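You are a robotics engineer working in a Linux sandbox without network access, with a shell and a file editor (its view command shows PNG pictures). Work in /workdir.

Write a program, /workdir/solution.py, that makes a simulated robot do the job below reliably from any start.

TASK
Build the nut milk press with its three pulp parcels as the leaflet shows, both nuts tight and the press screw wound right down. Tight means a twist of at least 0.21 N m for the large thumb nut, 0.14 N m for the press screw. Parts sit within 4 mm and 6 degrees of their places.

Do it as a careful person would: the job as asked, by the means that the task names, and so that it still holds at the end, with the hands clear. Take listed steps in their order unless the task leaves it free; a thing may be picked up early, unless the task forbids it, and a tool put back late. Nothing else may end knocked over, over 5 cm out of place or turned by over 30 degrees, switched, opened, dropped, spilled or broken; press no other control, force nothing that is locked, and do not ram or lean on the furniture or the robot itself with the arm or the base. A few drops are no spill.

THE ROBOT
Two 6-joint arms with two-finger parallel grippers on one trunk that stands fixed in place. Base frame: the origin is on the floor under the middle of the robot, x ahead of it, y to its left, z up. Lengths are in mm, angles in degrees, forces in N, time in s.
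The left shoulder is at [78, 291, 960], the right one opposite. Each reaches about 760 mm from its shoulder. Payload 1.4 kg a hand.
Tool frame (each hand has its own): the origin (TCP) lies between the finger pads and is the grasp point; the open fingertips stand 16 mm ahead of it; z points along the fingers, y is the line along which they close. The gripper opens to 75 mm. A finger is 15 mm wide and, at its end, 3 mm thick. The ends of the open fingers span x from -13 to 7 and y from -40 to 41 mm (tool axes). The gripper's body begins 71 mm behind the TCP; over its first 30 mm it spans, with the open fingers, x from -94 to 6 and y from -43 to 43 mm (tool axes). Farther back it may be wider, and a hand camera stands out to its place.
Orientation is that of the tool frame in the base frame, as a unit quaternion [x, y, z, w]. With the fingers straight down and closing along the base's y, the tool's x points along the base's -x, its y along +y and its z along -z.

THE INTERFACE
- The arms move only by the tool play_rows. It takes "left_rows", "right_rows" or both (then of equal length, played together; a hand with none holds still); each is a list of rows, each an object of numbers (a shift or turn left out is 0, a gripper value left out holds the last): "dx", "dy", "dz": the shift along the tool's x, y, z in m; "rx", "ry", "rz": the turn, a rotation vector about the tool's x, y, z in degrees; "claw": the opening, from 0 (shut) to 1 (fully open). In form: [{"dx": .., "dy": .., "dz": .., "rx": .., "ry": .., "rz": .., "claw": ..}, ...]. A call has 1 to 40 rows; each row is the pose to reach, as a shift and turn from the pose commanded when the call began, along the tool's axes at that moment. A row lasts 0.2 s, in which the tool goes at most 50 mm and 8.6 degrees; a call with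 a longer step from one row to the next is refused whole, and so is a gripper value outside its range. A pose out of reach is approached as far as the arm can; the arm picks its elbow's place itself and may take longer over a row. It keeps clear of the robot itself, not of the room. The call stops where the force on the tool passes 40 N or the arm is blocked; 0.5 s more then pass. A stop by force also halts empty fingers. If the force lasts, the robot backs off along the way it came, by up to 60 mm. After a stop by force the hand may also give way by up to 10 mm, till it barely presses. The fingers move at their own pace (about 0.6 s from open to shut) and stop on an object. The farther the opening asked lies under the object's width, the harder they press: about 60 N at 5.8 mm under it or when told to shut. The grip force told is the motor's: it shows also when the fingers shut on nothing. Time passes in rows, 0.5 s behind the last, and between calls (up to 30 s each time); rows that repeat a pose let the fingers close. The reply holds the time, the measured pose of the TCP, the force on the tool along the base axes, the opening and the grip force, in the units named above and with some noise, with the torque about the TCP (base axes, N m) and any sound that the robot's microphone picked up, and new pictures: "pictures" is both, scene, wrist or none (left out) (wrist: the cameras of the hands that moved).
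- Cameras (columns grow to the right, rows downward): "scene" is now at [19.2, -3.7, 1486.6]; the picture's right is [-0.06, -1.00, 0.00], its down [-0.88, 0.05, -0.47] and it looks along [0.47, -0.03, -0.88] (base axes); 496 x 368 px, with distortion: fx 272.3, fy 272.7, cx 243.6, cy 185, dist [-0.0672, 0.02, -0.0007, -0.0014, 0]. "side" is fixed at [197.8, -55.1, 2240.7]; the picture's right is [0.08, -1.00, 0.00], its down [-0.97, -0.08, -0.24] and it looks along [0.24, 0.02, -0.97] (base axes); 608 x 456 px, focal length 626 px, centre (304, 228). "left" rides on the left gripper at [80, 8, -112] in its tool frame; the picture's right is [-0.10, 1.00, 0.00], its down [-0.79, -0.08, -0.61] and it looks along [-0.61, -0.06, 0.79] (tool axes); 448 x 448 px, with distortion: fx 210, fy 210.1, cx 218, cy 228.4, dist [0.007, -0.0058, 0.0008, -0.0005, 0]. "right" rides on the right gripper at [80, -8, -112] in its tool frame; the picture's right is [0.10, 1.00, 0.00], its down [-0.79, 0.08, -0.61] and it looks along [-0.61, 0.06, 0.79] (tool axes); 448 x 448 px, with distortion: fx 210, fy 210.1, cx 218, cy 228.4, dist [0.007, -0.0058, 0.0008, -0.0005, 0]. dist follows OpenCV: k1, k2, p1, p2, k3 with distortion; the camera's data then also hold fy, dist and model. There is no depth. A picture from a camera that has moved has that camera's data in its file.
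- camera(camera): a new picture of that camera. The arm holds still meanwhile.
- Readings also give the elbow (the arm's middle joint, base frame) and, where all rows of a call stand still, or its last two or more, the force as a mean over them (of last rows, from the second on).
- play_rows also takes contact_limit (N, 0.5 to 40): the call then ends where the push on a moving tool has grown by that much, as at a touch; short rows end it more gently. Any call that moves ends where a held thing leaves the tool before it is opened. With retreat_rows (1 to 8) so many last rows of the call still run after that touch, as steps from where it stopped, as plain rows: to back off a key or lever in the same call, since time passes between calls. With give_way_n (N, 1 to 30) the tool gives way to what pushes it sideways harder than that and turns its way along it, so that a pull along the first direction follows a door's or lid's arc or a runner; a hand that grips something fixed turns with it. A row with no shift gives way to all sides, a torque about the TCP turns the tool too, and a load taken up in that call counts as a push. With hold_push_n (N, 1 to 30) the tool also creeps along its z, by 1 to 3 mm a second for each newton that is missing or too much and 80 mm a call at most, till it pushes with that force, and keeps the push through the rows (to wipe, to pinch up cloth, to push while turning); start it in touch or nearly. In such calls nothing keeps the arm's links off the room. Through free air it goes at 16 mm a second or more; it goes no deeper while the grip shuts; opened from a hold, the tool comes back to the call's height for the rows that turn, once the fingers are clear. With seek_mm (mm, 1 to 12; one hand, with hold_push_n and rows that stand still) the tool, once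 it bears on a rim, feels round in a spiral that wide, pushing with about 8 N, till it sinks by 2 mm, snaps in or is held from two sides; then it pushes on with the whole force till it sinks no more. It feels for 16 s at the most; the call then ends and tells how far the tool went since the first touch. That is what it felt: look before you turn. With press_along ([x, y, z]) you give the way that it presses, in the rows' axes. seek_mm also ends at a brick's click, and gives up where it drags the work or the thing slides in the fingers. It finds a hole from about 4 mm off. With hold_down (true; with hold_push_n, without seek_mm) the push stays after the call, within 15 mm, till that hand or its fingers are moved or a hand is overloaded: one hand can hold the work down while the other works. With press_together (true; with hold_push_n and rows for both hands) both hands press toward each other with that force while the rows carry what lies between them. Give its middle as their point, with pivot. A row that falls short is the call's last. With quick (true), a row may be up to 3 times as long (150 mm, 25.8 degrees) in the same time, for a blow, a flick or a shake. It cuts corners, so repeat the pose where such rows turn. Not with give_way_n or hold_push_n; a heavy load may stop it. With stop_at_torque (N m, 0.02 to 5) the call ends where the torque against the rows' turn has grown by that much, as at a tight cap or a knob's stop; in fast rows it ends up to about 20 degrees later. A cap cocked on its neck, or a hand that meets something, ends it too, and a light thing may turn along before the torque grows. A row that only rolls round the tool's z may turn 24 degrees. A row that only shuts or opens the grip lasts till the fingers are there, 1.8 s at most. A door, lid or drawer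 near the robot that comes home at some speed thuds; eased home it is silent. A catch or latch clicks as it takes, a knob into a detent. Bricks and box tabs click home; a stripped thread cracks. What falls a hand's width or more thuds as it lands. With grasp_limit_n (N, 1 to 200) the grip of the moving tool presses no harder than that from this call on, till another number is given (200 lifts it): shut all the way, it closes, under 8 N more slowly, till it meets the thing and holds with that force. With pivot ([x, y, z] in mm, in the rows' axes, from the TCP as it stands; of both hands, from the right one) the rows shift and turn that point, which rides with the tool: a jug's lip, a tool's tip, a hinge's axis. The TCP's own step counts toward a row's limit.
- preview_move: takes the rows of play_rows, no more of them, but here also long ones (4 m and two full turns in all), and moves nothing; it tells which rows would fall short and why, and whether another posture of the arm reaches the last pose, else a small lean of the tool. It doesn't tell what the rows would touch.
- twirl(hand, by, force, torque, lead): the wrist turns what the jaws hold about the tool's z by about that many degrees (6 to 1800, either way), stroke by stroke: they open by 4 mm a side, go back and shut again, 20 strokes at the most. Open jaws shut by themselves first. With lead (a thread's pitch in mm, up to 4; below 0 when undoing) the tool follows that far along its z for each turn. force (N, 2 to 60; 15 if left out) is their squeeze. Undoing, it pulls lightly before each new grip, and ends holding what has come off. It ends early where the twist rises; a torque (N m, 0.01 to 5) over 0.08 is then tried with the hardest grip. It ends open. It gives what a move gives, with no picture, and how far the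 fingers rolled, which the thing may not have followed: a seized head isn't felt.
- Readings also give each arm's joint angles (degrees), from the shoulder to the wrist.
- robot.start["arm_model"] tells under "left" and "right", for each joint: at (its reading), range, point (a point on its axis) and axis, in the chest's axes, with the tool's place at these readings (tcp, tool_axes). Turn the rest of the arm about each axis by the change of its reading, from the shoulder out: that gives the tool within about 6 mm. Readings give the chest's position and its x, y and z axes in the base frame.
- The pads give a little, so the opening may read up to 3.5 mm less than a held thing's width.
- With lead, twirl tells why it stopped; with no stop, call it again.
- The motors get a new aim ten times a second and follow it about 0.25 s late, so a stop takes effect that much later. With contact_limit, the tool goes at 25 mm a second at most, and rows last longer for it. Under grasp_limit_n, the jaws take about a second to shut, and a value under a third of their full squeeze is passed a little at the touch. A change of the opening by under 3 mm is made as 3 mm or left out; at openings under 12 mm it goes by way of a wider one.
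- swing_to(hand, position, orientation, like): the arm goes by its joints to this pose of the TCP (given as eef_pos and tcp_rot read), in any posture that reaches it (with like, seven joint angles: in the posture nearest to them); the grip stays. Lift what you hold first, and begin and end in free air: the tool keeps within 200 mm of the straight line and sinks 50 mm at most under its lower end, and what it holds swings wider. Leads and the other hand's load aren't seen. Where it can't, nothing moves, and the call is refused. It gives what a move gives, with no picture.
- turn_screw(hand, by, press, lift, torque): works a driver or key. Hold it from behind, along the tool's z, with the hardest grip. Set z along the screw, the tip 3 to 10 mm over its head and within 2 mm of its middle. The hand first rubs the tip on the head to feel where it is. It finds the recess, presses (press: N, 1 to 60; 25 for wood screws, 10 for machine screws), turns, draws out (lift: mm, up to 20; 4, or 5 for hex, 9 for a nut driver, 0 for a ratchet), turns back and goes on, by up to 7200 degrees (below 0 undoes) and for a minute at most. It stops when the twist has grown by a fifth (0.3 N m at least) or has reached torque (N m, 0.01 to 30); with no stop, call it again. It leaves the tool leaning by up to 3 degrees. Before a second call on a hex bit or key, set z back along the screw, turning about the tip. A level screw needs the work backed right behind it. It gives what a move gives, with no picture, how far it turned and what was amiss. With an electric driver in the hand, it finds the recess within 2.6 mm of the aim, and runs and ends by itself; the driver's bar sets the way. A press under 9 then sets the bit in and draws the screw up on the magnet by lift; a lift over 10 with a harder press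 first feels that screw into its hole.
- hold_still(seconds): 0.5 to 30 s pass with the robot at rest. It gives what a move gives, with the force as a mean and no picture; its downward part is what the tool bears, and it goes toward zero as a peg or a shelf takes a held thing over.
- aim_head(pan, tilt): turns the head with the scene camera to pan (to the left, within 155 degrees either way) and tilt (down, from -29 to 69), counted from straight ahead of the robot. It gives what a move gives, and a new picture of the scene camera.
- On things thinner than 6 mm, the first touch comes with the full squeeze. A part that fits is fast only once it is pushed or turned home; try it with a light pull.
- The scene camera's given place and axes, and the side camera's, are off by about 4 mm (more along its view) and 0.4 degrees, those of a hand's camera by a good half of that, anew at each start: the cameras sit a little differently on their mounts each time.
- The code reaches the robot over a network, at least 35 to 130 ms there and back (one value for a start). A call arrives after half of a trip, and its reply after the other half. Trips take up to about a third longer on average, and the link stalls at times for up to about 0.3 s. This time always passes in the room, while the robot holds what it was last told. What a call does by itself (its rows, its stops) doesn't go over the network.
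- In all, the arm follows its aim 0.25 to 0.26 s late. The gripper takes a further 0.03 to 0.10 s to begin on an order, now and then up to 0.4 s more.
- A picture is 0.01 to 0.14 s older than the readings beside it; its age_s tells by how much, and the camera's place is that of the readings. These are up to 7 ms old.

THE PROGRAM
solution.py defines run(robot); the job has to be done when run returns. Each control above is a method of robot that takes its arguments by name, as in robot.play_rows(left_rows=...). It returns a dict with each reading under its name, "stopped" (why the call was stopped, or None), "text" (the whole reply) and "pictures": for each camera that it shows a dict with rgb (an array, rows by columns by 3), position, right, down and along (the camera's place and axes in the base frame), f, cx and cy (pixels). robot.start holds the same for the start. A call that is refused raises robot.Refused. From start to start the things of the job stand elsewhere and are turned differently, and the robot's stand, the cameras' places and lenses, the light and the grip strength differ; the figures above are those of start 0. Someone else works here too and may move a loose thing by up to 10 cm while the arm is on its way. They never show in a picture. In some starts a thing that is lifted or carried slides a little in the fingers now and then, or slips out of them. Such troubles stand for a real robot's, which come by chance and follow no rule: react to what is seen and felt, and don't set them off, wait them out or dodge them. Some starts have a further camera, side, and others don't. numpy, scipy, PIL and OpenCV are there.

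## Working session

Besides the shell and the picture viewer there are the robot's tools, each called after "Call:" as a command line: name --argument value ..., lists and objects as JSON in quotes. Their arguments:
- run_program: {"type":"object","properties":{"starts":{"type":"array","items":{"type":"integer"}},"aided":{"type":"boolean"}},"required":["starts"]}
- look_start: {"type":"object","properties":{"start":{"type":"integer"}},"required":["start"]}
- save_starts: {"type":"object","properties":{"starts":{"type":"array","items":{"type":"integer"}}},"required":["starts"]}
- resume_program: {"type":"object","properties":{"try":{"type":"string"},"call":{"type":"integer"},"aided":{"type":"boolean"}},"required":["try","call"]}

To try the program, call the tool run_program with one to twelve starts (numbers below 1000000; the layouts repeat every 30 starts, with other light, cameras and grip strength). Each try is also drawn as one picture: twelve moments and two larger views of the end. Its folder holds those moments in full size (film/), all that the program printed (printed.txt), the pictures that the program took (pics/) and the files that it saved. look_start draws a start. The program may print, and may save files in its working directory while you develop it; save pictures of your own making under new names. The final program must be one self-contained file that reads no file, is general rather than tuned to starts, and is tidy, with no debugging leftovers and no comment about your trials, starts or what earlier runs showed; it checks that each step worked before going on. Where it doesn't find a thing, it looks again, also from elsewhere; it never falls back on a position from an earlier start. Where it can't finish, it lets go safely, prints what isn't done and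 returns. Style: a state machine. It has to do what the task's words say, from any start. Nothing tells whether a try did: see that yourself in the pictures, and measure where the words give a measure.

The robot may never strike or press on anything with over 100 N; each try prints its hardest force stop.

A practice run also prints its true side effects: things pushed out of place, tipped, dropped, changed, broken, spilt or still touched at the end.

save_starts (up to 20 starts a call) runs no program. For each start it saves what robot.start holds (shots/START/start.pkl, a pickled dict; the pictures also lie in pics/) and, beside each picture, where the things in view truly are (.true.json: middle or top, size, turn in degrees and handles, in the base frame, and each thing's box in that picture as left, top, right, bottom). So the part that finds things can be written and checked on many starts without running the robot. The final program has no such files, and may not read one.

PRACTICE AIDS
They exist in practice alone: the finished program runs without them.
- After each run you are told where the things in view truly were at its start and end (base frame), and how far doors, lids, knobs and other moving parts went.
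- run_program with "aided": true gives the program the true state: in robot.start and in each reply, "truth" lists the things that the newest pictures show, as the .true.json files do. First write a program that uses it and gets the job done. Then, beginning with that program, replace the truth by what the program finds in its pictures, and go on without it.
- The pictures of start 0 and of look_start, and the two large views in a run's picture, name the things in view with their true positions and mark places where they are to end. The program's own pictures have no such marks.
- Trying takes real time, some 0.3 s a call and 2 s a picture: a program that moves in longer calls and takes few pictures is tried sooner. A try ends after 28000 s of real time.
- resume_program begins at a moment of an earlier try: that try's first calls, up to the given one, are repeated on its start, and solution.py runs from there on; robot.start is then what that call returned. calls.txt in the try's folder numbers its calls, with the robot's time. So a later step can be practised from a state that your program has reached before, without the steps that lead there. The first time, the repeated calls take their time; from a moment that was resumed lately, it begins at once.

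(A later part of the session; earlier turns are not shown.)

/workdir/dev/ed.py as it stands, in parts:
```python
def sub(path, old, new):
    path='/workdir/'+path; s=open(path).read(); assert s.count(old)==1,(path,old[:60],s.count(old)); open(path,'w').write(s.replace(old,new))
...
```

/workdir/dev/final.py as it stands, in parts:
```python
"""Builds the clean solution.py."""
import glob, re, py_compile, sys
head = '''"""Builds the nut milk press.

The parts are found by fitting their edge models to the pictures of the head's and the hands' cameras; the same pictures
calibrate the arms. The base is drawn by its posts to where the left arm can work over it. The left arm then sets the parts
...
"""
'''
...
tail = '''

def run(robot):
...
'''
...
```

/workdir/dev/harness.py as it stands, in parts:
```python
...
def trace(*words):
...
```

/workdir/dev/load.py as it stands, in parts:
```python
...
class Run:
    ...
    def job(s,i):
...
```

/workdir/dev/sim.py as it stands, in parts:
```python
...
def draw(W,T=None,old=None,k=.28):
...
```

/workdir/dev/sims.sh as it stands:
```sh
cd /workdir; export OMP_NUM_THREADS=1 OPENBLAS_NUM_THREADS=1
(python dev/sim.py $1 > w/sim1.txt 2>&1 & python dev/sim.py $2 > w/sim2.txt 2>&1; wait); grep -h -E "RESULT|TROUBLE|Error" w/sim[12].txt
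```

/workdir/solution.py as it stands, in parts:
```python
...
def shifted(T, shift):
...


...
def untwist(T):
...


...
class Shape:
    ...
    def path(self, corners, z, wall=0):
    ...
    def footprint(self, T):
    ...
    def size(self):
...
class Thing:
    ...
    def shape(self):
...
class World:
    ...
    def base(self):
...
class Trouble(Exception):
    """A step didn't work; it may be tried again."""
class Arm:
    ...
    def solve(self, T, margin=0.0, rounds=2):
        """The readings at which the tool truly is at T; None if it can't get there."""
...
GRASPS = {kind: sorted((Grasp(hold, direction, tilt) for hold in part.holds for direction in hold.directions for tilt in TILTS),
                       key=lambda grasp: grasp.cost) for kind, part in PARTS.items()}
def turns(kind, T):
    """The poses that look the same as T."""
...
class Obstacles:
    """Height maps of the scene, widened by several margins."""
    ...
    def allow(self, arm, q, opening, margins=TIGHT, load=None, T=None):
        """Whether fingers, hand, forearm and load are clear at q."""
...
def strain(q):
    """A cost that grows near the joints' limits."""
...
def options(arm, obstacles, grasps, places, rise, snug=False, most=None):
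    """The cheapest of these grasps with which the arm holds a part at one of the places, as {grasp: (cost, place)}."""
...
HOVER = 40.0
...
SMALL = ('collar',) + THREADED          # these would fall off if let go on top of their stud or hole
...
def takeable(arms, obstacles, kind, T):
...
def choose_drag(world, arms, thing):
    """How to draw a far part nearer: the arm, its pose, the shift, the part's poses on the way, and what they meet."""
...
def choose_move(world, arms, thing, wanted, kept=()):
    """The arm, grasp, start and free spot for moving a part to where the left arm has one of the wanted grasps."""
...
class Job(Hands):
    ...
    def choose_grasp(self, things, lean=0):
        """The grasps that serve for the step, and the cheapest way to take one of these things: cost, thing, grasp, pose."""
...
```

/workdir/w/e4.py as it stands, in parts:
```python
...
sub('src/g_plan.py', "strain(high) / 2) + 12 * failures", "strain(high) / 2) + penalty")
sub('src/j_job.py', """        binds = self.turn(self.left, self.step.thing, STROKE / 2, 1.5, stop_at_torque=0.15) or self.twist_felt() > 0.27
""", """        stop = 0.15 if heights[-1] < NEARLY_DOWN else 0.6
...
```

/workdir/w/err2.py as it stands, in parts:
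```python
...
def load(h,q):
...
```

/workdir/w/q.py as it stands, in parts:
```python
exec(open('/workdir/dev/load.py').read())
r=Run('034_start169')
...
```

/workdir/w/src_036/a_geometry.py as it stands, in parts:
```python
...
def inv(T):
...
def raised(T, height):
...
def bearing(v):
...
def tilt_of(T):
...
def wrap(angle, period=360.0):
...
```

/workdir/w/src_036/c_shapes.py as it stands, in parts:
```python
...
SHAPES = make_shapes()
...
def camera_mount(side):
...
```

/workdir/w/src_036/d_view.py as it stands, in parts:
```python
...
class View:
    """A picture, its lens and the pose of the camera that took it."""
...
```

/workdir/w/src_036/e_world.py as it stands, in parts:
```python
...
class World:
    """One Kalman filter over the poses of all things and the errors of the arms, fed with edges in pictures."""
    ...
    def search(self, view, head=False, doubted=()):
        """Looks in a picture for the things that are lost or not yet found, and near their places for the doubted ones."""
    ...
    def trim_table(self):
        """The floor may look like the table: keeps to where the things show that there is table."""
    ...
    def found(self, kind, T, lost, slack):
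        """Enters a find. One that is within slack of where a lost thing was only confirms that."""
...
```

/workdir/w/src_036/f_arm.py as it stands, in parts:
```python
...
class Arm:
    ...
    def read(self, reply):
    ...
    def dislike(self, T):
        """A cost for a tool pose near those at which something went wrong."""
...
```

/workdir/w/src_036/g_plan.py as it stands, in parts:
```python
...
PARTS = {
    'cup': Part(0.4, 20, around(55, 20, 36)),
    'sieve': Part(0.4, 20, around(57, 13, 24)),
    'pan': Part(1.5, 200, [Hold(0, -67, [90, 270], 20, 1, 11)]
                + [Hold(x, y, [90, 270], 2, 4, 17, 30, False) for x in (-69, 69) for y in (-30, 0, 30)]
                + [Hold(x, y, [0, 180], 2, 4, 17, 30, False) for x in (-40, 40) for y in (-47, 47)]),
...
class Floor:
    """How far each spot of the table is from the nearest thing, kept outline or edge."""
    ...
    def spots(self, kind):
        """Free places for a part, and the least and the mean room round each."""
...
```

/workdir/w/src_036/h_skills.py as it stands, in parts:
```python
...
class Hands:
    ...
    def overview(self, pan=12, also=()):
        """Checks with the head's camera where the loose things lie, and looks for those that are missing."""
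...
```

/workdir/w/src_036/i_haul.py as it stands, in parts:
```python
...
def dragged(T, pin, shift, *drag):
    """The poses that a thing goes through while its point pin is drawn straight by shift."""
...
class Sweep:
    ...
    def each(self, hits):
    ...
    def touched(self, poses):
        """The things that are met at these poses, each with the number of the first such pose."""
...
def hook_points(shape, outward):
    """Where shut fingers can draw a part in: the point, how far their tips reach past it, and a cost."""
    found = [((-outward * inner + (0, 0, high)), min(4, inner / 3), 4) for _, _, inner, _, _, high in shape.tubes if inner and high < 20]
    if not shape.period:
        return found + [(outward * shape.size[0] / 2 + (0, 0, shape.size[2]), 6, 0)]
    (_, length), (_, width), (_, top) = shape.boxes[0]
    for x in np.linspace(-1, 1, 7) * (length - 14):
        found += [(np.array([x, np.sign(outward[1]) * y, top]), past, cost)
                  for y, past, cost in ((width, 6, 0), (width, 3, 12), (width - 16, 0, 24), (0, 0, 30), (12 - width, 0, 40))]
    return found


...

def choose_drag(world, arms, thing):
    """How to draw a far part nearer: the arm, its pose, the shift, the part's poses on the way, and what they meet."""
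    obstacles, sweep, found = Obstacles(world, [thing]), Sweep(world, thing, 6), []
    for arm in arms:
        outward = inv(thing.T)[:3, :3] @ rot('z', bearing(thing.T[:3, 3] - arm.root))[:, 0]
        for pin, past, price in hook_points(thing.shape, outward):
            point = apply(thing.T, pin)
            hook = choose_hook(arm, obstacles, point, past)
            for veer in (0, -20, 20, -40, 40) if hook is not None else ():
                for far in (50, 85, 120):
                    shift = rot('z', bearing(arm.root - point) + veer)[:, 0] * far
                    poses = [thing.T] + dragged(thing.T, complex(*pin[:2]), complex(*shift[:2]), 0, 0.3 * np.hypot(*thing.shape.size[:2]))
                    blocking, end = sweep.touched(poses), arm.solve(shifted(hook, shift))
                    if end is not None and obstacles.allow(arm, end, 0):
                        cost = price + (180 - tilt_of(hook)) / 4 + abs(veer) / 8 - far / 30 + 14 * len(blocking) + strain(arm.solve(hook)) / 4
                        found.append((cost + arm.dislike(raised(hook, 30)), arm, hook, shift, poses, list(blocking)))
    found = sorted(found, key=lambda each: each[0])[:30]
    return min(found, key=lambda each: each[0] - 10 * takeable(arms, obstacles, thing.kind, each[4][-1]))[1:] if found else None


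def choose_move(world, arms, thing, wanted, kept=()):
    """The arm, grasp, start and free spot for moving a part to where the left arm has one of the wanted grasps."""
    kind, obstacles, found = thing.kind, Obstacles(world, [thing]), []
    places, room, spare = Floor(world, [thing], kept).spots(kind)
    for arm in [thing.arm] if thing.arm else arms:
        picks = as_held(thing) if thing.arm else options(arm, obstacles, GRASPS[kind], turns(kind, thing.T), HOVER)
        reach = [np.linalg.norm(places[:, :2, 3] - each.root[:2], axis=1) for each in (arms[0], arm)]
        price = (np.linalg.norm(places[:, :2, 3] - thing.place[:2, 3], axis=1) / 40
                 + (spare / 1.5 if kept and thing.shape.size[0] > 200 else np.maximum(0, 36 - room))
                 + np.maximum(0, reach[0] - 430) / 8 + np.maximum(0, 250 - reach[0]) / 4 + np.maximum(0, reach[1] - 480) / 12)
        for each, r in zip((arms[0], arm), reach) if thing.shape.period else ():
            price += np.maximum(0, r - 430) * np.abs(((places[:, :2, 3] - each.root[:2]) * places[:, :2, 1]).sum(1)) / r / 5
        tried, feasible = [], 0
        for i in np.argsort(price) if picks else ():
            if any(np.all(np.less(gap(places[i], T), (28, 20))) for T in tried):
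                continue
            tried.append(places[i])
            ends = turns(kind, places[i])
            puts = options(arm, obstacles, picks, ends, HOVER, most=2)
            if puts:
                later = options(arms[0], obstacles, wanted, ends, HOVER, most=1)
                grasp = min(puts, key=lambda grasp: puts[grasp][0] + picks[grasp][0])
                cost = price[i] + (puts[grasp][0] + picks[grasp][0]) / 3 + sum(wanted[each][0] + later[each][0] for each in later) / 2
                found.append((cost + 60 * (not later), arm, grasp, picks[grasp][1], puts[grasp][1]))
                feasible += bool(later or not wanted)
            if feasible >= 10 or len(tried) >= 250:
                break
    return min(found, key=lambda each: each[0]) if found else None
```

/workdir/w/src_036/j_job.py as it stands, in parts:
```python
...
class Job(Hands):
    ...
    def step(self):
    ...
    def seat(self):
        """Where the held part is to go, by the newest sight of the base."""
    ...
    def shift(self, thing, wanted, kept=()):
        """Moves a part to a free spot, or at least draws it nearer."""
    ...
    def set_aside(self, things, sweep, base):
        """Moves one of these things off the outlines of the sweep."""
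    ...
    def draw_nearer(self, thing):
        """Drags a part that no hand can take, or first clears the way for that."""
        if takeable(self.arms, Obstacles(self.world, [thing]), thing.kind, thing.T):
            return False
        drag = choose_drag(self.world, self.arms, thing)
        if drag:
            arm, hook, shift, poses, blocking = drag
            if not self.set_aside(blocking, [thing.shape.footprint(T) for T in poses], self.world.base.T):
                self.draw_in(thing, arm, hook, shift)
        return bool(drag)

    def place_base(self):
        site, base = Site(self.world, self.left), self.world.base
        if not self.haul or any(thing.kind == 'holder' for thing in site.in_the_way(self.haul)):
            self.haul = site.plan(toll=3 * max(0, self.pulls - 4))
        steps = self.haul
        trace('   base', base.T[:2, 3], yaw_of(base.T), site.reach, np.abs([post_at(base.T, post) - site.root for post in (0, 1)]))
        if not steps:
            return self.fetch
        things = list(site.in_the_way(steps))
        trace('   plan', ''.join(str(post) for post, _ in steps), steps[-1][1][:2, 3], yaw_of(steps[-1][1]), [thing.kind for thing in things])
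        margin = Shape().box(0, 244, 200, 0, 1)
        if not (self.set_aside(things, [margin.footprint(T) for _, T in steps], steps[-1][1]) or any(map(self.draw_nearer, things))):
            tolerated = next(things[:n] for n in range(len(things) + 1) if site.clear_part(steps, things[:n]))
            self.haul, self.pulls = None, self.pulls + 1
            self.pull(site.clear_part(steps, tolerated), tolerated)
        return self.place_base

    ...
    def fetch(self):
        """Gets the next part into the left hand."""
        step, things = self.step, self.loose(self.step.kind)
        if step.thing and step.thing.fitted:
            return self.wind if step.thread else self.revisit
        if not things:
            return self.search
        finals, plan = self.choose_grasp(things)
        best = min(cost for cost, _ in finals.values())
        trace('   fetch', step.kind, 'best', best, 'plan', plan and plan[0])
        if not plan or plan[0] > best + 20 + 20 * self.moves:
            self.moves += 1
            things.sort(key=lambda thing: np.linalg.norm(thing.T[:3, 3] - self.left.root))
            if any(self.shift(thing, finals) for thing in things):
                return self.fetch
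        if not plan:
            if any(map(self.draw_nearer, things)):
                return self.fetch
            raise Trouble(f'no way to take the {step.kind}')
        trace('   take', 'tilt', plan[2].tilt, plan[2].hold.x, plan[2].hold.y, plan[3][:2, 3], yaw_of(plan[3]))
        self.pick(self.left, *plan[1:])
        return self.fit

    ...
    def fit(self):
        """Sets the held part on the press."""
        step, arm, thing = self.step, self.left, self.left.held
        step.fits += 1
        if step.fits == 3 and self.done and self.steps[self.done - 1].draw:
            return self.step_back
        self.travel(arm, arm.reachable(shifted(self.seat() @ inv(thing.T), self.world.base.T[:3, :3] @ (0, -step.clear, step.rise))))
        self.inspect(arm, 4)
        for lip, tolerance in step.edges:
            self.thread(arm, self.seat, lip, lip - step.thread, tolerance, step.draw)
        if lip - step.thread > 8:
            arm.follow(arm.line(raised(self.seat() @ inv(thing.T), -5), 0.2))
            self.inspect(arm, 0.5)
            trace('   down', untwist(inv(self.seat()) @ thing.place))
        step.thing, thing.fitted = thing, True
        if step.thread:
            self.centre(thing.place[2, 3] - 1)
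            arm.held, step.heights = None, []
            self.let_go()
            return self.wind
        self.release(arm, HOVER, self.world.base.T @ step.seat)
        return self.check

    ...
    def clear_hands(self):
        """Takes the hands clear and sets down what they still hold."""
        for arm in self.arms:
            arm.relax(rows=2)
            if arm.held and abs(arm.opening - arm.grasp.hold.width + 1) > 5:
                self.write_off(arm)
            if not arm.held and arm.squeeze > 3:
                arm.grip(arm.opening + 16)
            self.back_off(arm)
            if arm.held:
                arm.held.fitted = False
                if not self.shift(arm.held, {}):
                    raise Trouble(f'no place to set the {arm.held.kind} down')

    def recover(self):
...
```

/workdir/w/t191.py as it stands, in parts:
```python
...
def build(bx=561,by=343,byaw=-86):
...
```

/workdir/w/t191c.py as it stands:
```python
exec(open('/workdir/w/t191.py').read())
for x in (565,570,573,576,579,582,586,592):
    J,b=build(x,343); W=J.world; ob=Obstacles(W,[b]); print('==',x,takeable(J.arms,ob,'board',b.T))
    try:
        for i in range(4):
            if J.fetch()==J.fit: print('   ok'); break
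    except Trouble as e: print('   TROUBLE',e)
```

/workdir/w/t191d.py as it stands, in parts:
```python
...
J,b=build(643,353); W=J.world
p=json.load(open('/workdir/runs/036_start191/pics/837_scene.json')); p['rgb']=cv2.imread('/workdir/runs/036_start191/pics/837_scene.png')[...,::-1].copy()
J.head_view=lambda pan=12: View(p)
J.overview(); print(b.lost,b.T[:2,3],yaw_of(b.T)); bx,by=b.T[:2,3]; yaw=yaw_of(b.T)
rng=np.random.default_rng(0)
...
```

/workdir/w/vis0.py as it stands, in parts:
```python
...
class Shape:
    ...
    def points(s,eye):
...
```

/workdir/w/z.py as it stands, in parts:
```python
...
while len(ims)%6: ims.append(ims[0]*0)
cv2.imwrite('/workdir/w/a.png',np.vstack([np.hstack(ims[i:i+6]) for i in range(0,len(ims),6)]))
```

```bash
cd /workdir; export OMP_NUM_THREADS=1 OPENBLAS_NUM_THREADS=1; cat > w/cam.py <<'EOF'
exec(open('/workdir/dev/load.py').read())
for n in (1203,1206,1211,1214,1217,1273,1276,1280,1284,1287,1356,1359,1362,1366,1369):
    p=json.load(open(f'/workdir/runs/036_start195/pics/{n}_left.json')); p['rgb']=np.zeros((448,448,3),np.uint8); T=View(p).T@inv(camera_mount(1)); print(n,T[:3,3],180-tilt_of(T))
for k in PARTS:
    try: print(k,len(hook_points(SHAPES[k],np.array([.6,.8,0]))),end='; ')
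    except Exception as e: print(k,'FAIL',repr(e))
EOF
python w/cam.py; sed -n 135,221p src/c_shapes.py | grep -n -i -A3 "collar\|screw\|nut"
```

```text
1203 [411.24 421.1  987.56] 2.922705618284681
1206 [410.87 421.24 971.71] 2.8067842324837216
1211 [407.33 419.87 972.58] 1.9434186121806079
1214 [406.78 419.8  967.93] 0.7516084590565413
1217 [405.28 419.28 967.95] 4.781001085852722
1273 [407.31 419.22 985.92] 2.1479084682288203
1276 [406.99 419.24 970.89] 2.1441837966506796
1280 [409.54 420.82 970.11] 2.7435340172440306
1284 [408.85 422.33 967.98] 2.358447143471949
1287 [408.31 423.21 968.24] 5.389783970473047
1356 [407.97 423.7  988.9 ] 3.2681698241999015
1359 [407.73 421.86 967.83] 2.5022292514707942
1362 [409.37 420.25 967.56] 2.897777073682704
1366 [409.23 420.49 952.9 ] 0.6640480421461632
1369 [409.55 420.61 947.95] 3.5841273836905145
cup 1; sieve 2; pan 35; short rack 35; parcel 35; rack 35; board 36; block 1; bar 35; collar 2; nut 2; screw FAIL IndexError('list index out of range')
40:    screw = Shape(60, skin=2.7).tube(0, 0, 0, 4.8, 0, 40, top=False)
41:    screw.tubes.append((0, 0, 0, 24, 37.5, 55))
42-    for z in (53, 40):
43:        screw.loop([(22.7 + 1.3 * np.cos(6 * a)) * np.array([np.cos(a), np.sin(a)]) for a in np.arange(48) * np.pi / 24], z, 53 - z)
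44-    return {
45:        'base': base, 'pan': pan, 'rack': rack, 'short rack': short, 'board': board, 'bar': bar, 'screw': screw, 'cup': cup,
46-        'parcel': Shape(skin=2).cushion(98.5, 51.6, 16.5, 4.2, 7), 'held parcel': Shape(skin=2).cushion(98.2, 50.6, 16, 4.2, 0),
47-        'block': Shape(0).tube(0, 0, 0, 18.2, 0, 16), 'held block': Shape(0).tube(0, 0, 0, 17.6, 0, 16),
48-        'sieve': Shape(0).tube(0, 0, 25.4, 28.6, 12, 24).tube(0, 0, 22, 24.6, 0, 12, foot=False, top=False).circle(0, 0, 1.5, 16.3),
49:        'collar': Shape(0).tube(0, 0, 4.2, 11, 0, 8, foot=False),
50:        'nut': Shape(0).tube(0, 0, 4.2, 14.5, 5.8, 15).tube(0, 0, 0, 7, 0, 5.8, foot=False, top=False).circle(0, 0, 0, 4.2).circle(0, 0, 0, 7),
51-        'holder': Shape(0).tube(0, 0, 6.5, 19, 0, 24),
52-    }
53-
```

```bash
cd /workdir; export OMP_NUM_THREADS=1 OPENBLAS_NUM_THREADS=1; cat > /tmp/e.py <<'EOF'
import sys; sys.path.insert(0,'dev')
from ed import sub
J='src/j_job.py'
sub(J, '''        """Drags a part that no hand can take, or first clears the way for that."""
        if takeable(self.arms, Obstacles(self.world, [thing]), thing.kind, thing.T):
            return False
        drag = choose_drag(self.world, self.arms, thing)
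''', '''        """Drags a part toward the robot, or first clears the way for that."""
        drag = thing.kind != 'screw' and choose_drag(self.world, self.arms, thing)
''')
sub(J, '''        if not (self.set_aside(things, [margin.footprint(T) for _, T in steps], steps[-1][1]) or any(map(self.draw_nearer, things))):
''', '''        far = (thing for thing in things if not takeable(self.arms, Obstacles(self.world, [thing]), thing.kind, thing.T))
        if not (self.set_aside(things, [margin.footprint(T) for _, T in steps], steps[-1][1]) or any(map(self.draw_nearer, far))):
''')
sub(J, '''            raise Trouble(f'no way to take the {step.kind}')
''', '''            things[0].fallen = self.troubles % 2 == 1
            raise Trouble(f'no way to take the {step.kind}')
''')
sub(J, '''            trace('   down', untwist(inv(self.seat()) @ thing.place))
''', '''            trace('   down', untwist(inv(self.seat()) @ thing.place))
            if step.kind in SMALL and (inv(self.seat()) @ arm.pose @ inv(arm.grasp.T))[2, 3] > lip / 2:
                raise Trouble(f'the {step.kind} has not gone down its stud')
''')
sub(J, '''            if arm.held:
                arm.held.fitted = False
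                if not self.shift(arm.held, {}):
                    raise Trouble(f'no place to set the {arm.held.kind} down')
''', '''            if thing := arm.held:
                thing.fitted = False
                if not self.shift(thing, {}):
                    raise Trouble(f'no place to set the {thing.kind} down')
                thing.fallen |= thing.kind in SMALL and self.troubles > 1
''')
EOF
python /tmp/e.py; python dev/final.py; python dev/lint.py solution.py; diff w/solution_036.py solution.py
cat > w/down2.py <<'EOF'
exec(open('/workdir/dev/load.py').read())
out=[]
for d in sorted(glob.glob('/workdir/runs/034_*'))[:8]:
    r=Run(d.split('/')[-1])
    for i,(c,state,_) in enumerate(r.points):
        if state!='fit': continue
        J=r.job(i)
        if J.step.kind!='collar': continue
        end=r.points[i+1][0]; K=r.job(i+1)
        calls=[k for k in range(c,end) if k in r.sent and r.sent[k][5]=='follow<fit']
        if calls:
            P=r.sent[calls[-1]][3]; out.append(round((inv(K.world.base.T@J.aimed_at)@P@inv(J.left.grasp.T))[2,3],1))
print(out)
EOF
time python w/down2.py
```

```text
unknown step tolist 1088
unused: []
2391,2394c2391,2392
<         """Drags a part that no hand can take, or first clears the way for that."""
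<         if takeable(self.arms, Obstacles(self.world, [thing]), thing.kind, thing.T):
<             return False
<         drag = choose_drag(self.world, self.arms, thing)
---
>         """Drags a part toward the robot, or first clears the way for that."""
>         drag = thing.kind != 'screw' and choose_drag(self.world, self.arms, thing)
2410c2408,2409
<         if not (self.set_aside(things, [margin.footprint(T) for _, T in steps], steps[-1][1]) or any(map(self.draw_nearer, things))):
---
>         far = (thing for thing in things if not takeable(self.arms, Obstacles(self.world, [thing]), thing.kind, thing.T))
>         if not (self.set_aside(things, [margin.footprint(T) for _, T in steps], steps[-1][1]) or any(map(self.draw_nearer, far))):
2448a2448
>             things[0].fallen = self.troubles % 2 == 1
2489a2490,2491
>             if step.kind in SMALL and (inv(self.seat()) @ arm.pose @ inv(arm.grasp.T))[2, 3] > lip / 2:
>                 raise Trouble(f'the {step.kind} has not gone down its stud')
2658,2661c2660,2664
<             if arm.held:
<                 arm.held.fitted = False
<                 if not self.shift(arm.held, {}):
<                     raise Trouble(f'no place to set the {arm.held.kind} down')
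---
>             if thing := arm.held:
>                 thing.fitted = False
>                 if not self.shift(thing, {}):
>                     raise Trouble(f'no place to set the {thing.kind} down')
>                 thing.fallen |= thing.kind in SMALL and self.troubles > 1
[np.float64(1.0), np.float64(1.9), np.float64(1.1), np.float64(-0.0), np.float64(0.9), np.float64(1.7), np.float64(0.4), np.float64(1.8), np.float64(0.6), np.float64(2.1), np.float64(0.3), np.float64(0.2), np.float64(0.0), np.float64(0.4), np.float64(0.6), np.float64(1.6)]
real	0m2.267s
user	0m1.595s
sys	0m0.594s
```

```bash
cd /workdir; export OMP_NUM_THREADS=1 OPENBLAS_NUM_THREADS=1; time bash dev/sims.sh "131" "135"
```

```text
RESULT 131 done 17 actions 31 time 23
RESULT 135 done 17 actions 38 time 38
real	0m38.545s
user	0m59.873s
sys	0m0.668s
```

```bash
cd /workdir; export OMP_NUM_THREADS=1 OPENBLAS_NUM_THREADS=1; cp solution.py w/solution_037.py; cp -r src w/src_037; cat > w/t191f.py <<'EOF'
exec(open('/workdir/w/t191.py').read())
rng=np.random.default_rng(2)
for i in range(14):
    J,b=build(564.6,354.2,-86); W=J.world; ob=Obstacles(W,[b])
    e=rng.normal(size=24)*J.left.PRIOR[:24]; e[0]=0; J.left.errors[:24]+=e; lo,hi=-45,25
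    for _ in range(7):
        J.left.errors[0]=m=(lo+hi)/2
        if takeable([J.left],ob,'board',b.T): hi=m
        else: lo=m
    J.left.errors[0]=hi+1
    n=options(J.left,ob,GRASPS['board'],turns('board',b.T),HOVER)
    try: finals,plan=J.choose_grasp([b])
    except Trouble as e: print(i,e); continue
    t0=time.time(); mv=choose_move(W,J.arms,b,finals); t1=time.time(); dr=choose_drag(W,J.arms,b)
    print(i,round(hi),[(int(g.hold.x),g.tilt) for g in n][:4],len(n),'plan',bool(plan),'move',bool(mv),'drag',bool(dr),round(t1-t0,1),round(time.time()-t1,1))
EOF
time python w/t191f.py
```

```text
0 -10 [(85, 38), (85, 45), (85, 50)] 3 plan False move True drag True 0.4 1.0
1 -11 [(-85, -15), (-85, -22), (85, 38), (85, 45)] 4 plan False move True drag True 0.4 1.1
2 -11 [(-85, -15), (-85, -22), (85, 30), (85, 38)] 5 plan False move True drag True 0.4 1.1
3 -14 [(85, 38), (85, 45)] 2 plan False move True drag True 0.4 1.3
4 -10 [(-85, -15), (-85, -22), (-85, -30)] 3 plan False move True drag True 0.4 1.0
5 -13 [(85, 38), (85, 45), (85, 50)] 3 plan False move True drag True 0.4 1.3
6 -13 [(85, 38), (85, 45)] 2 plan False move True drag True 0.4 1.2
7 -16 [(85, 38), (85, 45), (85, 50)] 3 plan False move True drag True 0.4 1.4
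8 -13 [(-85, -15), (-85, -22), (-85, -30)] 3 plan False move True drag True 0.4 1.4
9 -13 [(-60, -8), (-60, -15), (-85, -15), (-85, -22)] 5 plan False move True drag True 0.4 1.0
10 -14 [(85, 38), (85, 45)] 2 plan False move True drag True 0.4 1.1
11 -12 [(85, 38), (85, 45), (85, 50)] 3 plan False move True drag True 0.4 1.0
12 -14 [(-85, -15), (-85, -22)] 2 plan False move True drag True 0.4 1.4
13 -13 [(85, 38), (85, 45)] 2 plan False move True drag True 0.4 1.2
real	0m36.722s
user	0m36.578s
sys	0m0.128s
```

```bash
cd /workdir; export OMP_NUM_THREADS=1 OPENBLAS_NUM_THREADS=1; ls runs/036_start191/pics | grep png | sort -n | head -8 | tr '\n' ' '; cat > w/t191g.py <<'EOF'
exec(open('/workdir/w/t191.py').read())
D='/workdir/runs/036_start191/pics/'
def pic(f):
    p=json.load(open(f.replace('.png','.json'))); p['rgb']=cv2.imread(f)[...,::-1].copy(); return View(p)
scenes=sorted(glob.glob(D+'*_scene.png'),key=lambda f:int(f.split('/')[-1].split('_')[0])); print([f.split('/')[-1] for f in scenes])
first=[f for f in scenes if not f.endswith('000_scene.png')][0]
V=World(); V.search(pic(first),True); V.trim_table(); print(V.near_edge,V.wall,[(o.min(0),o.max(0)) for o in V.leaflet]); print([(t.kind,t.T[:2,3].round()) for t in V.things])
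J,b=build(643,353); W=J.world; W.table,W.leaflet,W.near_edge,W.wall=V.table,V.leaflet,V.near_edge,V.wall
J.head_view=lambda pan=12: pic(D+'837_scene.png')
t0=time.process_time(); J.overview(); print('overview',time.process_time()-t0,b.T[:2,3]); ob=Obstacles(W,[b])
t0=time.process_time(); finals,plan=J.choose_grasp([b]); print(len(finals),bool(plan),time.process_time()-t0,len(Floor(W,[b]).spots('board')[0]))
t0=time.process_time(); print(bool(choose_move(W,J.arms,b,finals)),time.process_time()-t0)
cv2.imwrite('/workdir/w/a.png',draw(W,k=.6))
EOF
python w/t191g.py
```

```text
000_left.png 000_right.png 000_scene.png 000_side.png 008_scene.png 012_right.png 015_right.png 019_right.png ['000_scene.png', '008_scene.png', '234_scene.png', '265_scene.png', '282_scene.png', '434_scene.png', '837_scene.png', '840_scene.png', '843_scene.png', '846_scene.png', '849_scene.png', '852_scene.png', '855_scene.png', '858_scene.png', '861_scene.png', '864_scene.png']
235.0 751.5 [(array([ 710., -200.]), array([942.5, 307.5]))]
[('parcel', array([ 455., -189.])), ('parcel', array([ 455., -284.])), ('parcel', array([ 449., -113.])), ('short rack', array([ 638., -318.])), ('pan', array([ 624., -162.])), ('bar', array([310., 321.])), ('rack', array([434., 325.])), ('rack', array([522., 326.])), ('board', array([648., 365.])), ('base', array([527.,  64.])), ('nut', array([ 336., -254.])), ('block', array([303., 159.])), ('nut', array([ 367., -332.])), ('sieve', array([276., -74.])), ('collar', array([ 349., -134.])), ('cup', array([369., -13.])), ('holder', array([357.,  97.])), ('collar', array([ 314., -320.])), ('screw', array([375., 125.]))]
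overview 1.2319696749999998 [564.63 354.23]
42 True 0.16331578799999935 12125
True 0.341410164
```

View /workdir/w/a.png

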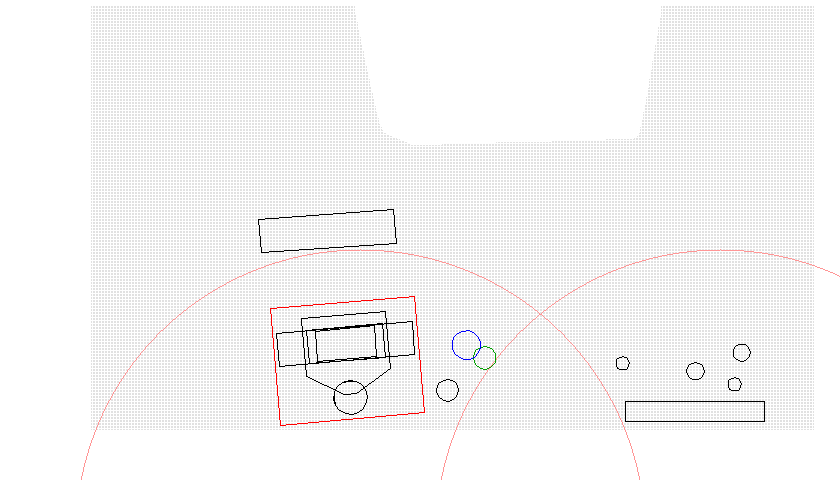

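```bash
cd /workdir; export OMP_NUM_THREADS=1 OPENBLAS_NUM_THREADS=1; cat > w/t191h.py <<'EOF'
exec(open('/workdir/w/t191.py').read())
rng=np.random.default_rng(3)
src=open('/workdir/src/i_haul.py').read(); a=src.index('def choose_drag'); f=src[a:src.index('def choose_move')].replace('def choose_drag','def drags').replace('    found = sorted(','    return found\n    found = sorted('); exec(f)
R=[]
for d in sorted(glob.glob('/workdir/runs/034_*')):
    r=Run(d.split('/')[-1]); i=[i for i,p in enumerate(r.points) if p[1]=='fetch'][-12]; K=r.job(i)
    J,b=build(564.6,354.2,-86); W=J.world; ob=Obstacles(W,[b]); J.left.errors[:]=K.left.errors; J.left.mount=K.left.mount
    n=options(J.left,ob,GRASPS['board'],turns('board',b.T),HOVER); finals,plan=J.choose_grasp([b]); F=drags(W,J.arms,b)
    t0=time.time(); mv=choose_move(W,J.arms,b,finals)
    print(d[-3:],'grasps',len(n),'finals',len(finals),'plan',bool(plan),'move',bool(mv),round(time.time()-t0,1),'drags',len(F),sorted({(x[1].name,round(np.linalg.norm(x[3]))) for x in F}))
EOF
time python w/t191h.py
```

```text
162 grasps 100 finals 45 plan True move True 0.4 drags 2 [('left', 120)]
163 grasps 104 finals 45 plan True move True 0.4 drags 6 [('left', 85), ('left', 120)]
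164 grasps 81 finals 45 plan True move True 0.4 drags 4 [('left', 85), ('left', 120)]
165 grasps 104 finals 48 plan True move True 0.4 drags 4 [('left', 85), ('left', 120)]
166 grasps 14 finals 39 plan True move True 0.4 drags 4 [('left', 85), ('left', 120)]
167 grasps 104 finals 48 plan True move True 0.4 drags 4 [('left', 85), ('left', 120)]
168 grasps 98 finals 45 plan True move True 0.4 drags 6 [('left', 85), ('left', 120)]
169 grasps 40 finals 39 plan True move True 0.4 drags 4 [('left', 85), ('left', 120)]
170 grasps 19 finals 37 plan True move True 0.4 drags 4 [('left', 85), ('left', 120)]
171 grasps 103 finals 47 plan True move True 0.4 drags 2 [('left', 120)]
172 grasps 93 finals 40 plan True move True 0.4 drags 6 [('left', 85), ('left', 120)]
173 grasps 104 finals 49 plan True move True 0.4 drags 6 [('left', 85), ('left', 120)]
real	0m32.078s
user	0m30.933s
sys	0m1.020s
```

```bash
cd /workdir; export OMP_NUM_THREADS=1 OPENBLAS_NUM_THREADS=1; cat > /tmp/e.py <<'EOF'
import sys; sys.path.insert(0,'dev')
from ed import sub
H='src/i_haul.py'
sub(H, '''            for veer in (0, -20, 20, -40, 40) if hook is not None else ():
                for far in (50, 85, 120):
''', '''            for veer in (0, -20, 20, -40, 40, -60, 60) if hook is not None else ():
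                for far in (26, 50, 85, 120):
''')
sub(H, '''                        found.append((cost + arm.dislike(raised(hook, 30)), arm, hook, shift, poses, list(blocking)))
''', '''                        cost += 15 * (far < 50 or abs(veer) > 40) + arm.dislike(raised(hook, 30))
                        found.append((cost, arm, hook, shift, poses, list(blocking)))
''')
EOF
python /tmp/e.py; cat > w/t191i.py <<'EOF'
exec(open('/workdir/w/t191.py').read())
src=open('/workdir/src/i_haul.py').read(); a=src.index('def choose_drag'); f=src[a:src.index('def choose_move')].replace('def choose_drag','def drags').replace('    found = sorted(','    return found\n    found = sorted('); exec(f)
from collections import Counter
for d in ('034_start166','034_start170','034_start171'):
    r=Run(d); i=[i for i,p in enumerate(r.points) if p[1]=='fetch'][-12]; K=r.job(i)
    for x,y in ((568,354),(572,335),(580,345)):
        J,b=build(x,y,-86); W=J.world; ob=Obstacles(W,[b]); J.left.errors[:]=K.left.errors; J.left.mount=K.left.mount
        F=drags(W,J.arms,b); old=[c for c in F if np.linalg.norm(c[3])>30 and abs(wrap(bearing(c[3])-bearing(c[1].root-c[2][:3,3])))<50]
        best=min(F,key=lambda c:c[0]) if F else None
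        print(d[-3:],x,y,takeable(J.arms,ob,'board',b.T),'old',len(old),'now',dict(Counter(round(np.linalg.norm(c[3])) for c in F)),best and (best[2][:2,3].round(),best[3][:2].round()))
EOF
time python w/t191i.py
```

```text
166 568 354 False old 5 now {26: 74, 85: 8, 120: 12, 50: 18} (array([590., 452.]), array([-110.,   48.]))
166 572 335 False old 5 now {26: 95, 120: 9, 50: 28, 85: 6} (array([594., 433.]), array([-108.,   52.]))
166 580 345 False old 12 now {26: 117, 120: 14, 50: 39, 85: 14} (array([615., 245.]), array([-45.,  21.]))
170 568 354 True old 6 now {26: 81, 85: 10, 120: 11, 50: 21} (array([590., 452.]), array([-110.,   48.]))
170 572 335 False old 4 now {26: 102, 120: 8, 50: 29, 85: 7} (array([594., 433.]), array([-108.,   52.]))
170 580 345 False old 15 now {26: 120, 120: 15, 50: 43, 85: 14} (array([615., 245.]), array([-45.,  21.]))
171 568 354 True old 2 now {120: 6, 85: 2, 26: 19, 50: 2} (array([590., 452.]), array([-110.,   48.]))
171 572 335 True old 0 now {85: 2, 120: 4, 26: 37, 50: 3} (array([607., 235.]), array([-23.,  12.]))
171 580 345 True old 3 now {26: 78, 120: 9, 50: 12, 85: 5} (array([602., 443.]), array([-109.,   51.]))
real	0m19.411s
user	0m19.069s
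sys	0m0.313s
```

```bash
cd /workdir; export OMP_NUM_THREADS=1 OPENBLAS_NUM_THREADS=1; cat > /tmp/e.py <<'EOF'
import sys; sys.path.insert(0,'dev')
from ed import cut
H='src/i_haul.py'
s=open(H).read(); a=s.index("                    poses = [thing.T] + dragged(thing.T, complex(*pin"); b=s.index("    found = sorted(found, key=lambda each: each[0])[:30]")
s=s[:a]+'''                    end = arm.solve(shifted(hook, shift))
                    if end is None or not obstacles.allow(arm, end, 0):
                        break
                    poses = [thing.T] + dragged(thing.T, complex(*pin[:2]), complex(*shift[:2]), 0, 0.3 * np.hypot(*thing.shape.size[:2]))
                    blocking = list(sweep.touched(poses))
                    cost = price + (180 - tilt_of(hook)) / 4 + abs(veer) / 8 - far / 30 + 14 * len(blocking) + strain(arm.solve(hook)) / 4
                    cost += 15 * (far < 50 or abs(veer) > 40) + arm.dislike(raised(hook, 30))
                    found.append((cost, arm, hook, shift, poses, blocking))
'''+s[b:]
open(H,'w').write(s)
EOF
python /tmp/e.py; python dev/final.py; python dev/lint.py solution.py; sed -n '/^def choose_drag/,/^def choose_move/p' solution.py; (python w/t191i.py > w/o1.txt 2>&1; python w/t191c.py | grep -v fetch > w/o2.txt 2>&1) & python dev/sim.py 131 > w/sim1.txt 2>&1; wait; cat w/o1.txt w/o2.txt; grep -h -E "RESULT|TROUBLE|Error|DRAG" w/sim1.txt;  bash dev/sims.sh "137 141" "138 139"; grep -h DRAG w/sim[12].txt
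```

```text
unknown step tolist 1088
unused: []
def choose_drag(world, arms, thing):
    """How to draw a far part nearer: the arm, its pose, the shift, the part's poses on the way, and what they meet."""
    obstacles, sweep, found = Obstacles(world, [thing]), Sweep(world, thing, 6), []
    for arm in arms:
        outward = inv(thing.T)[:3, :3] @ rot('z', bearing(thing.T[:3, 3] - arm.root))[:, 0]
        for pin, past, price in hook_points(thing.shape, outward):
            point = apply(thing.T, pin)
            hook = choose_hook(arm, obstacles, point, past)
            for veer in (0, -20, 20, -40, 40, -60, 60) if hook is not None else ():
                for far in (26, 50, 85, 120):
                    shift = rot('z', bearing(arm.root - point) + veer)[:, 0] * far
                    end = arm.solve(shifted(hook, shift))
                    if end is None or not obstacles.allow(arm, end, 0):
                        break
                    poses = [thing.T] + dragged(thing.T, complex(*pin[:2]), complex(*shift[:2]), 0, 0.3 * np.hypot(*thing.shape.size[:2]))
                    blocking = list(sweep.touched(poses))
                    cost = price + (180 - tilt_of(hook)) / 4 + abs(veer) / 8 - far / 30 + 14 * len(blocking) + strain(arm.solve(hook)) / 4
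                    cost += 15 * (far < 50 or abs(veer) > 40) + arm.dislike(raised(hook, 30))
                    found.append((cost, arm, hook, shift, poses, blocking))
    found = sorted(found, key=lambda each: each[0])[:30]
    return min(found, key=lambda each: each[0] - 10 * takeable(arms, obstacles, thing.kind, each[4][-1]))[1:] if found else None


def choose_move(world, arms, thing, wanted, kept=()):
166 568 354 False old 0 now {26: 74, 50: 17, 85: 3, 120: 2} (array([599., 320.]), array([-26.,  -1.]))
166 572 335 False old 2 now {26: 95, 50: 28, 85: 5, 120: 2} (array([607., 235.]), array([-34.,  36.]))
166 580 345 False old 9 now {26: 117, 50: 39, 85: 12, 120: 5} (array([615., 245.]), array([-45.,  21.]))
170 568 354 True old 1 now {26: 81, 50: 20, 85: 3, 120: 2} (array([603., 254.]), array([-36.,  35.]))
170 572 335 False old 2 now {26: 102, 50: 29, 85: 6, 120: 2} (array([607., 235.]), array([-34.,  36.]))
170 580 345 False old 12 now {26: 120, 50: 43, 85: 13, 120: 7} (array([615., 245.]), array([-45.,  21.]))
171 568 354 True old 0 now {26: 19, 50: 2} (array([603., 254.]), array([-19.,  18.]))
171 572 335 True old 0 now {26: 37, 50: 3} (array([607., 235.]), array([-23.,  12.]))
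171 580 345 True old 0 now {26: 78, 50: 12, 85: 3, 120: 1} (array([610., 311.]), array([-26.,  -1.]))
== 565 True
   take tilt 0 0 0 [565. 343.] -86.00
   ok
== 570 True
   take tilt 0 0 0 [570. 343.] -86.00
   ok
== 573 True
   shift board left 35.16 tilt -8 -60 0 [573. 343.] -86.00 [424. 518.] 0.00
   take tilt 0 0 0 [424. 518.] 0.00
   ok
== 576 False
    DRAG board left 30.0 [-35.    35.71   0.  ]
   take tilt 0 0 0 [556.35 382.92] -94.87
   ok
== 579 False
    DRAG board left 30.0 [-35.02  35.69   0.  ]
   take tilt 0 0 0 [559.34 382.91] -94.88
   ok
== 582 False
    DRAG board left 30.0 [-45.12  21.54   0.  ]
   take tilt 0 0 0 [562.31 370.19] -100.55
   ok
== 586 False
    DRAG board left 30.0 [-45.14  21.51   0.  ]
   take tilt 0 0 0 [566.31 370.16] -100.55
   ok
== 592 False
    DRAG board left 30.0 [-49.78   4.72   0.  ]
   take tilt 0 0 0 [573.83 353.75] -103.99
   ok
    DRAG board left 30.0 [-49.95  -2.13   0.  ]
RESULT 131 done 17 actions 31 time 28
RESULT 137 done 17 actions 29 time 28
RESULT 141 done 17 actions 35 time 36
RESULT 138 done 17 actions 32 time 27
RESULT 139 done 17 actions 35 time 27
    DRAG board left 30.0 [-106.92  -54.48    0.  ]
    DRAG board left 34.0 [-120.     -0.65    0.  ]
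    DRAG board left 61.999999999999986 [-118.02  -21.72    0.  ]
    DRAG short rack right 56.0 [-84.85  -4.97   0.  ]
```

```bash
cd /workdir; cp solution.py w/solution_037.py; rm -rf w/src_037; cp -r src w/src_037; ls runs | grep -E "start(197|198|199|23[0-9]|25[0-9])$"; grep -c "trace(" solution.py; head -30 solution.py; tail -8 solution.py
```

```text
2
"""Builds the nut milk press.

The parts are found by fitting their edge models to the pictures of the head's and the hands' cameras; the same pictures
calibrate the arms. The base is drawn by its posts to where the left arm can work over it. The left arm then sets the parts
in, in the leaflet's order, and winds the nuts and the screw down till the wrist feels the twist; the right arm brings over
what lies too far to the right. Each step is checked in a picture and repeated if need be. Class Job is the state machine.
"""
from contextlib import suppress
from copy import copy
from functools import cached_property
from itertools import product, takewhile

import cv2
import numpy as np

TABLE, TABLE_LENGTH = 740.0, 1205.0


# ------------------------------------------------------------------ geometry (mm, degrees)

def pose(rotation, position):
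    T = np.eye(4)
    T[:3, :3], T[:3, 3] = rotation, position
    return T


def rot(axis, angle):
    c, s = np.cos(np.radians(angle)), np.sin(np.radians(angle))
    if axis == 'x':
        return np.array([[1, 0, 0], [0, c, -s], [0, s, c]])
                    self.lay_down(arm)
                self.park(arm)
        note('Not done:', ', '.join(step.kind for step in self.steps[self.done:]) or 'taking the hands back')


def run(robot):
    job = Job(robot)
    job.run(job.wake)
```

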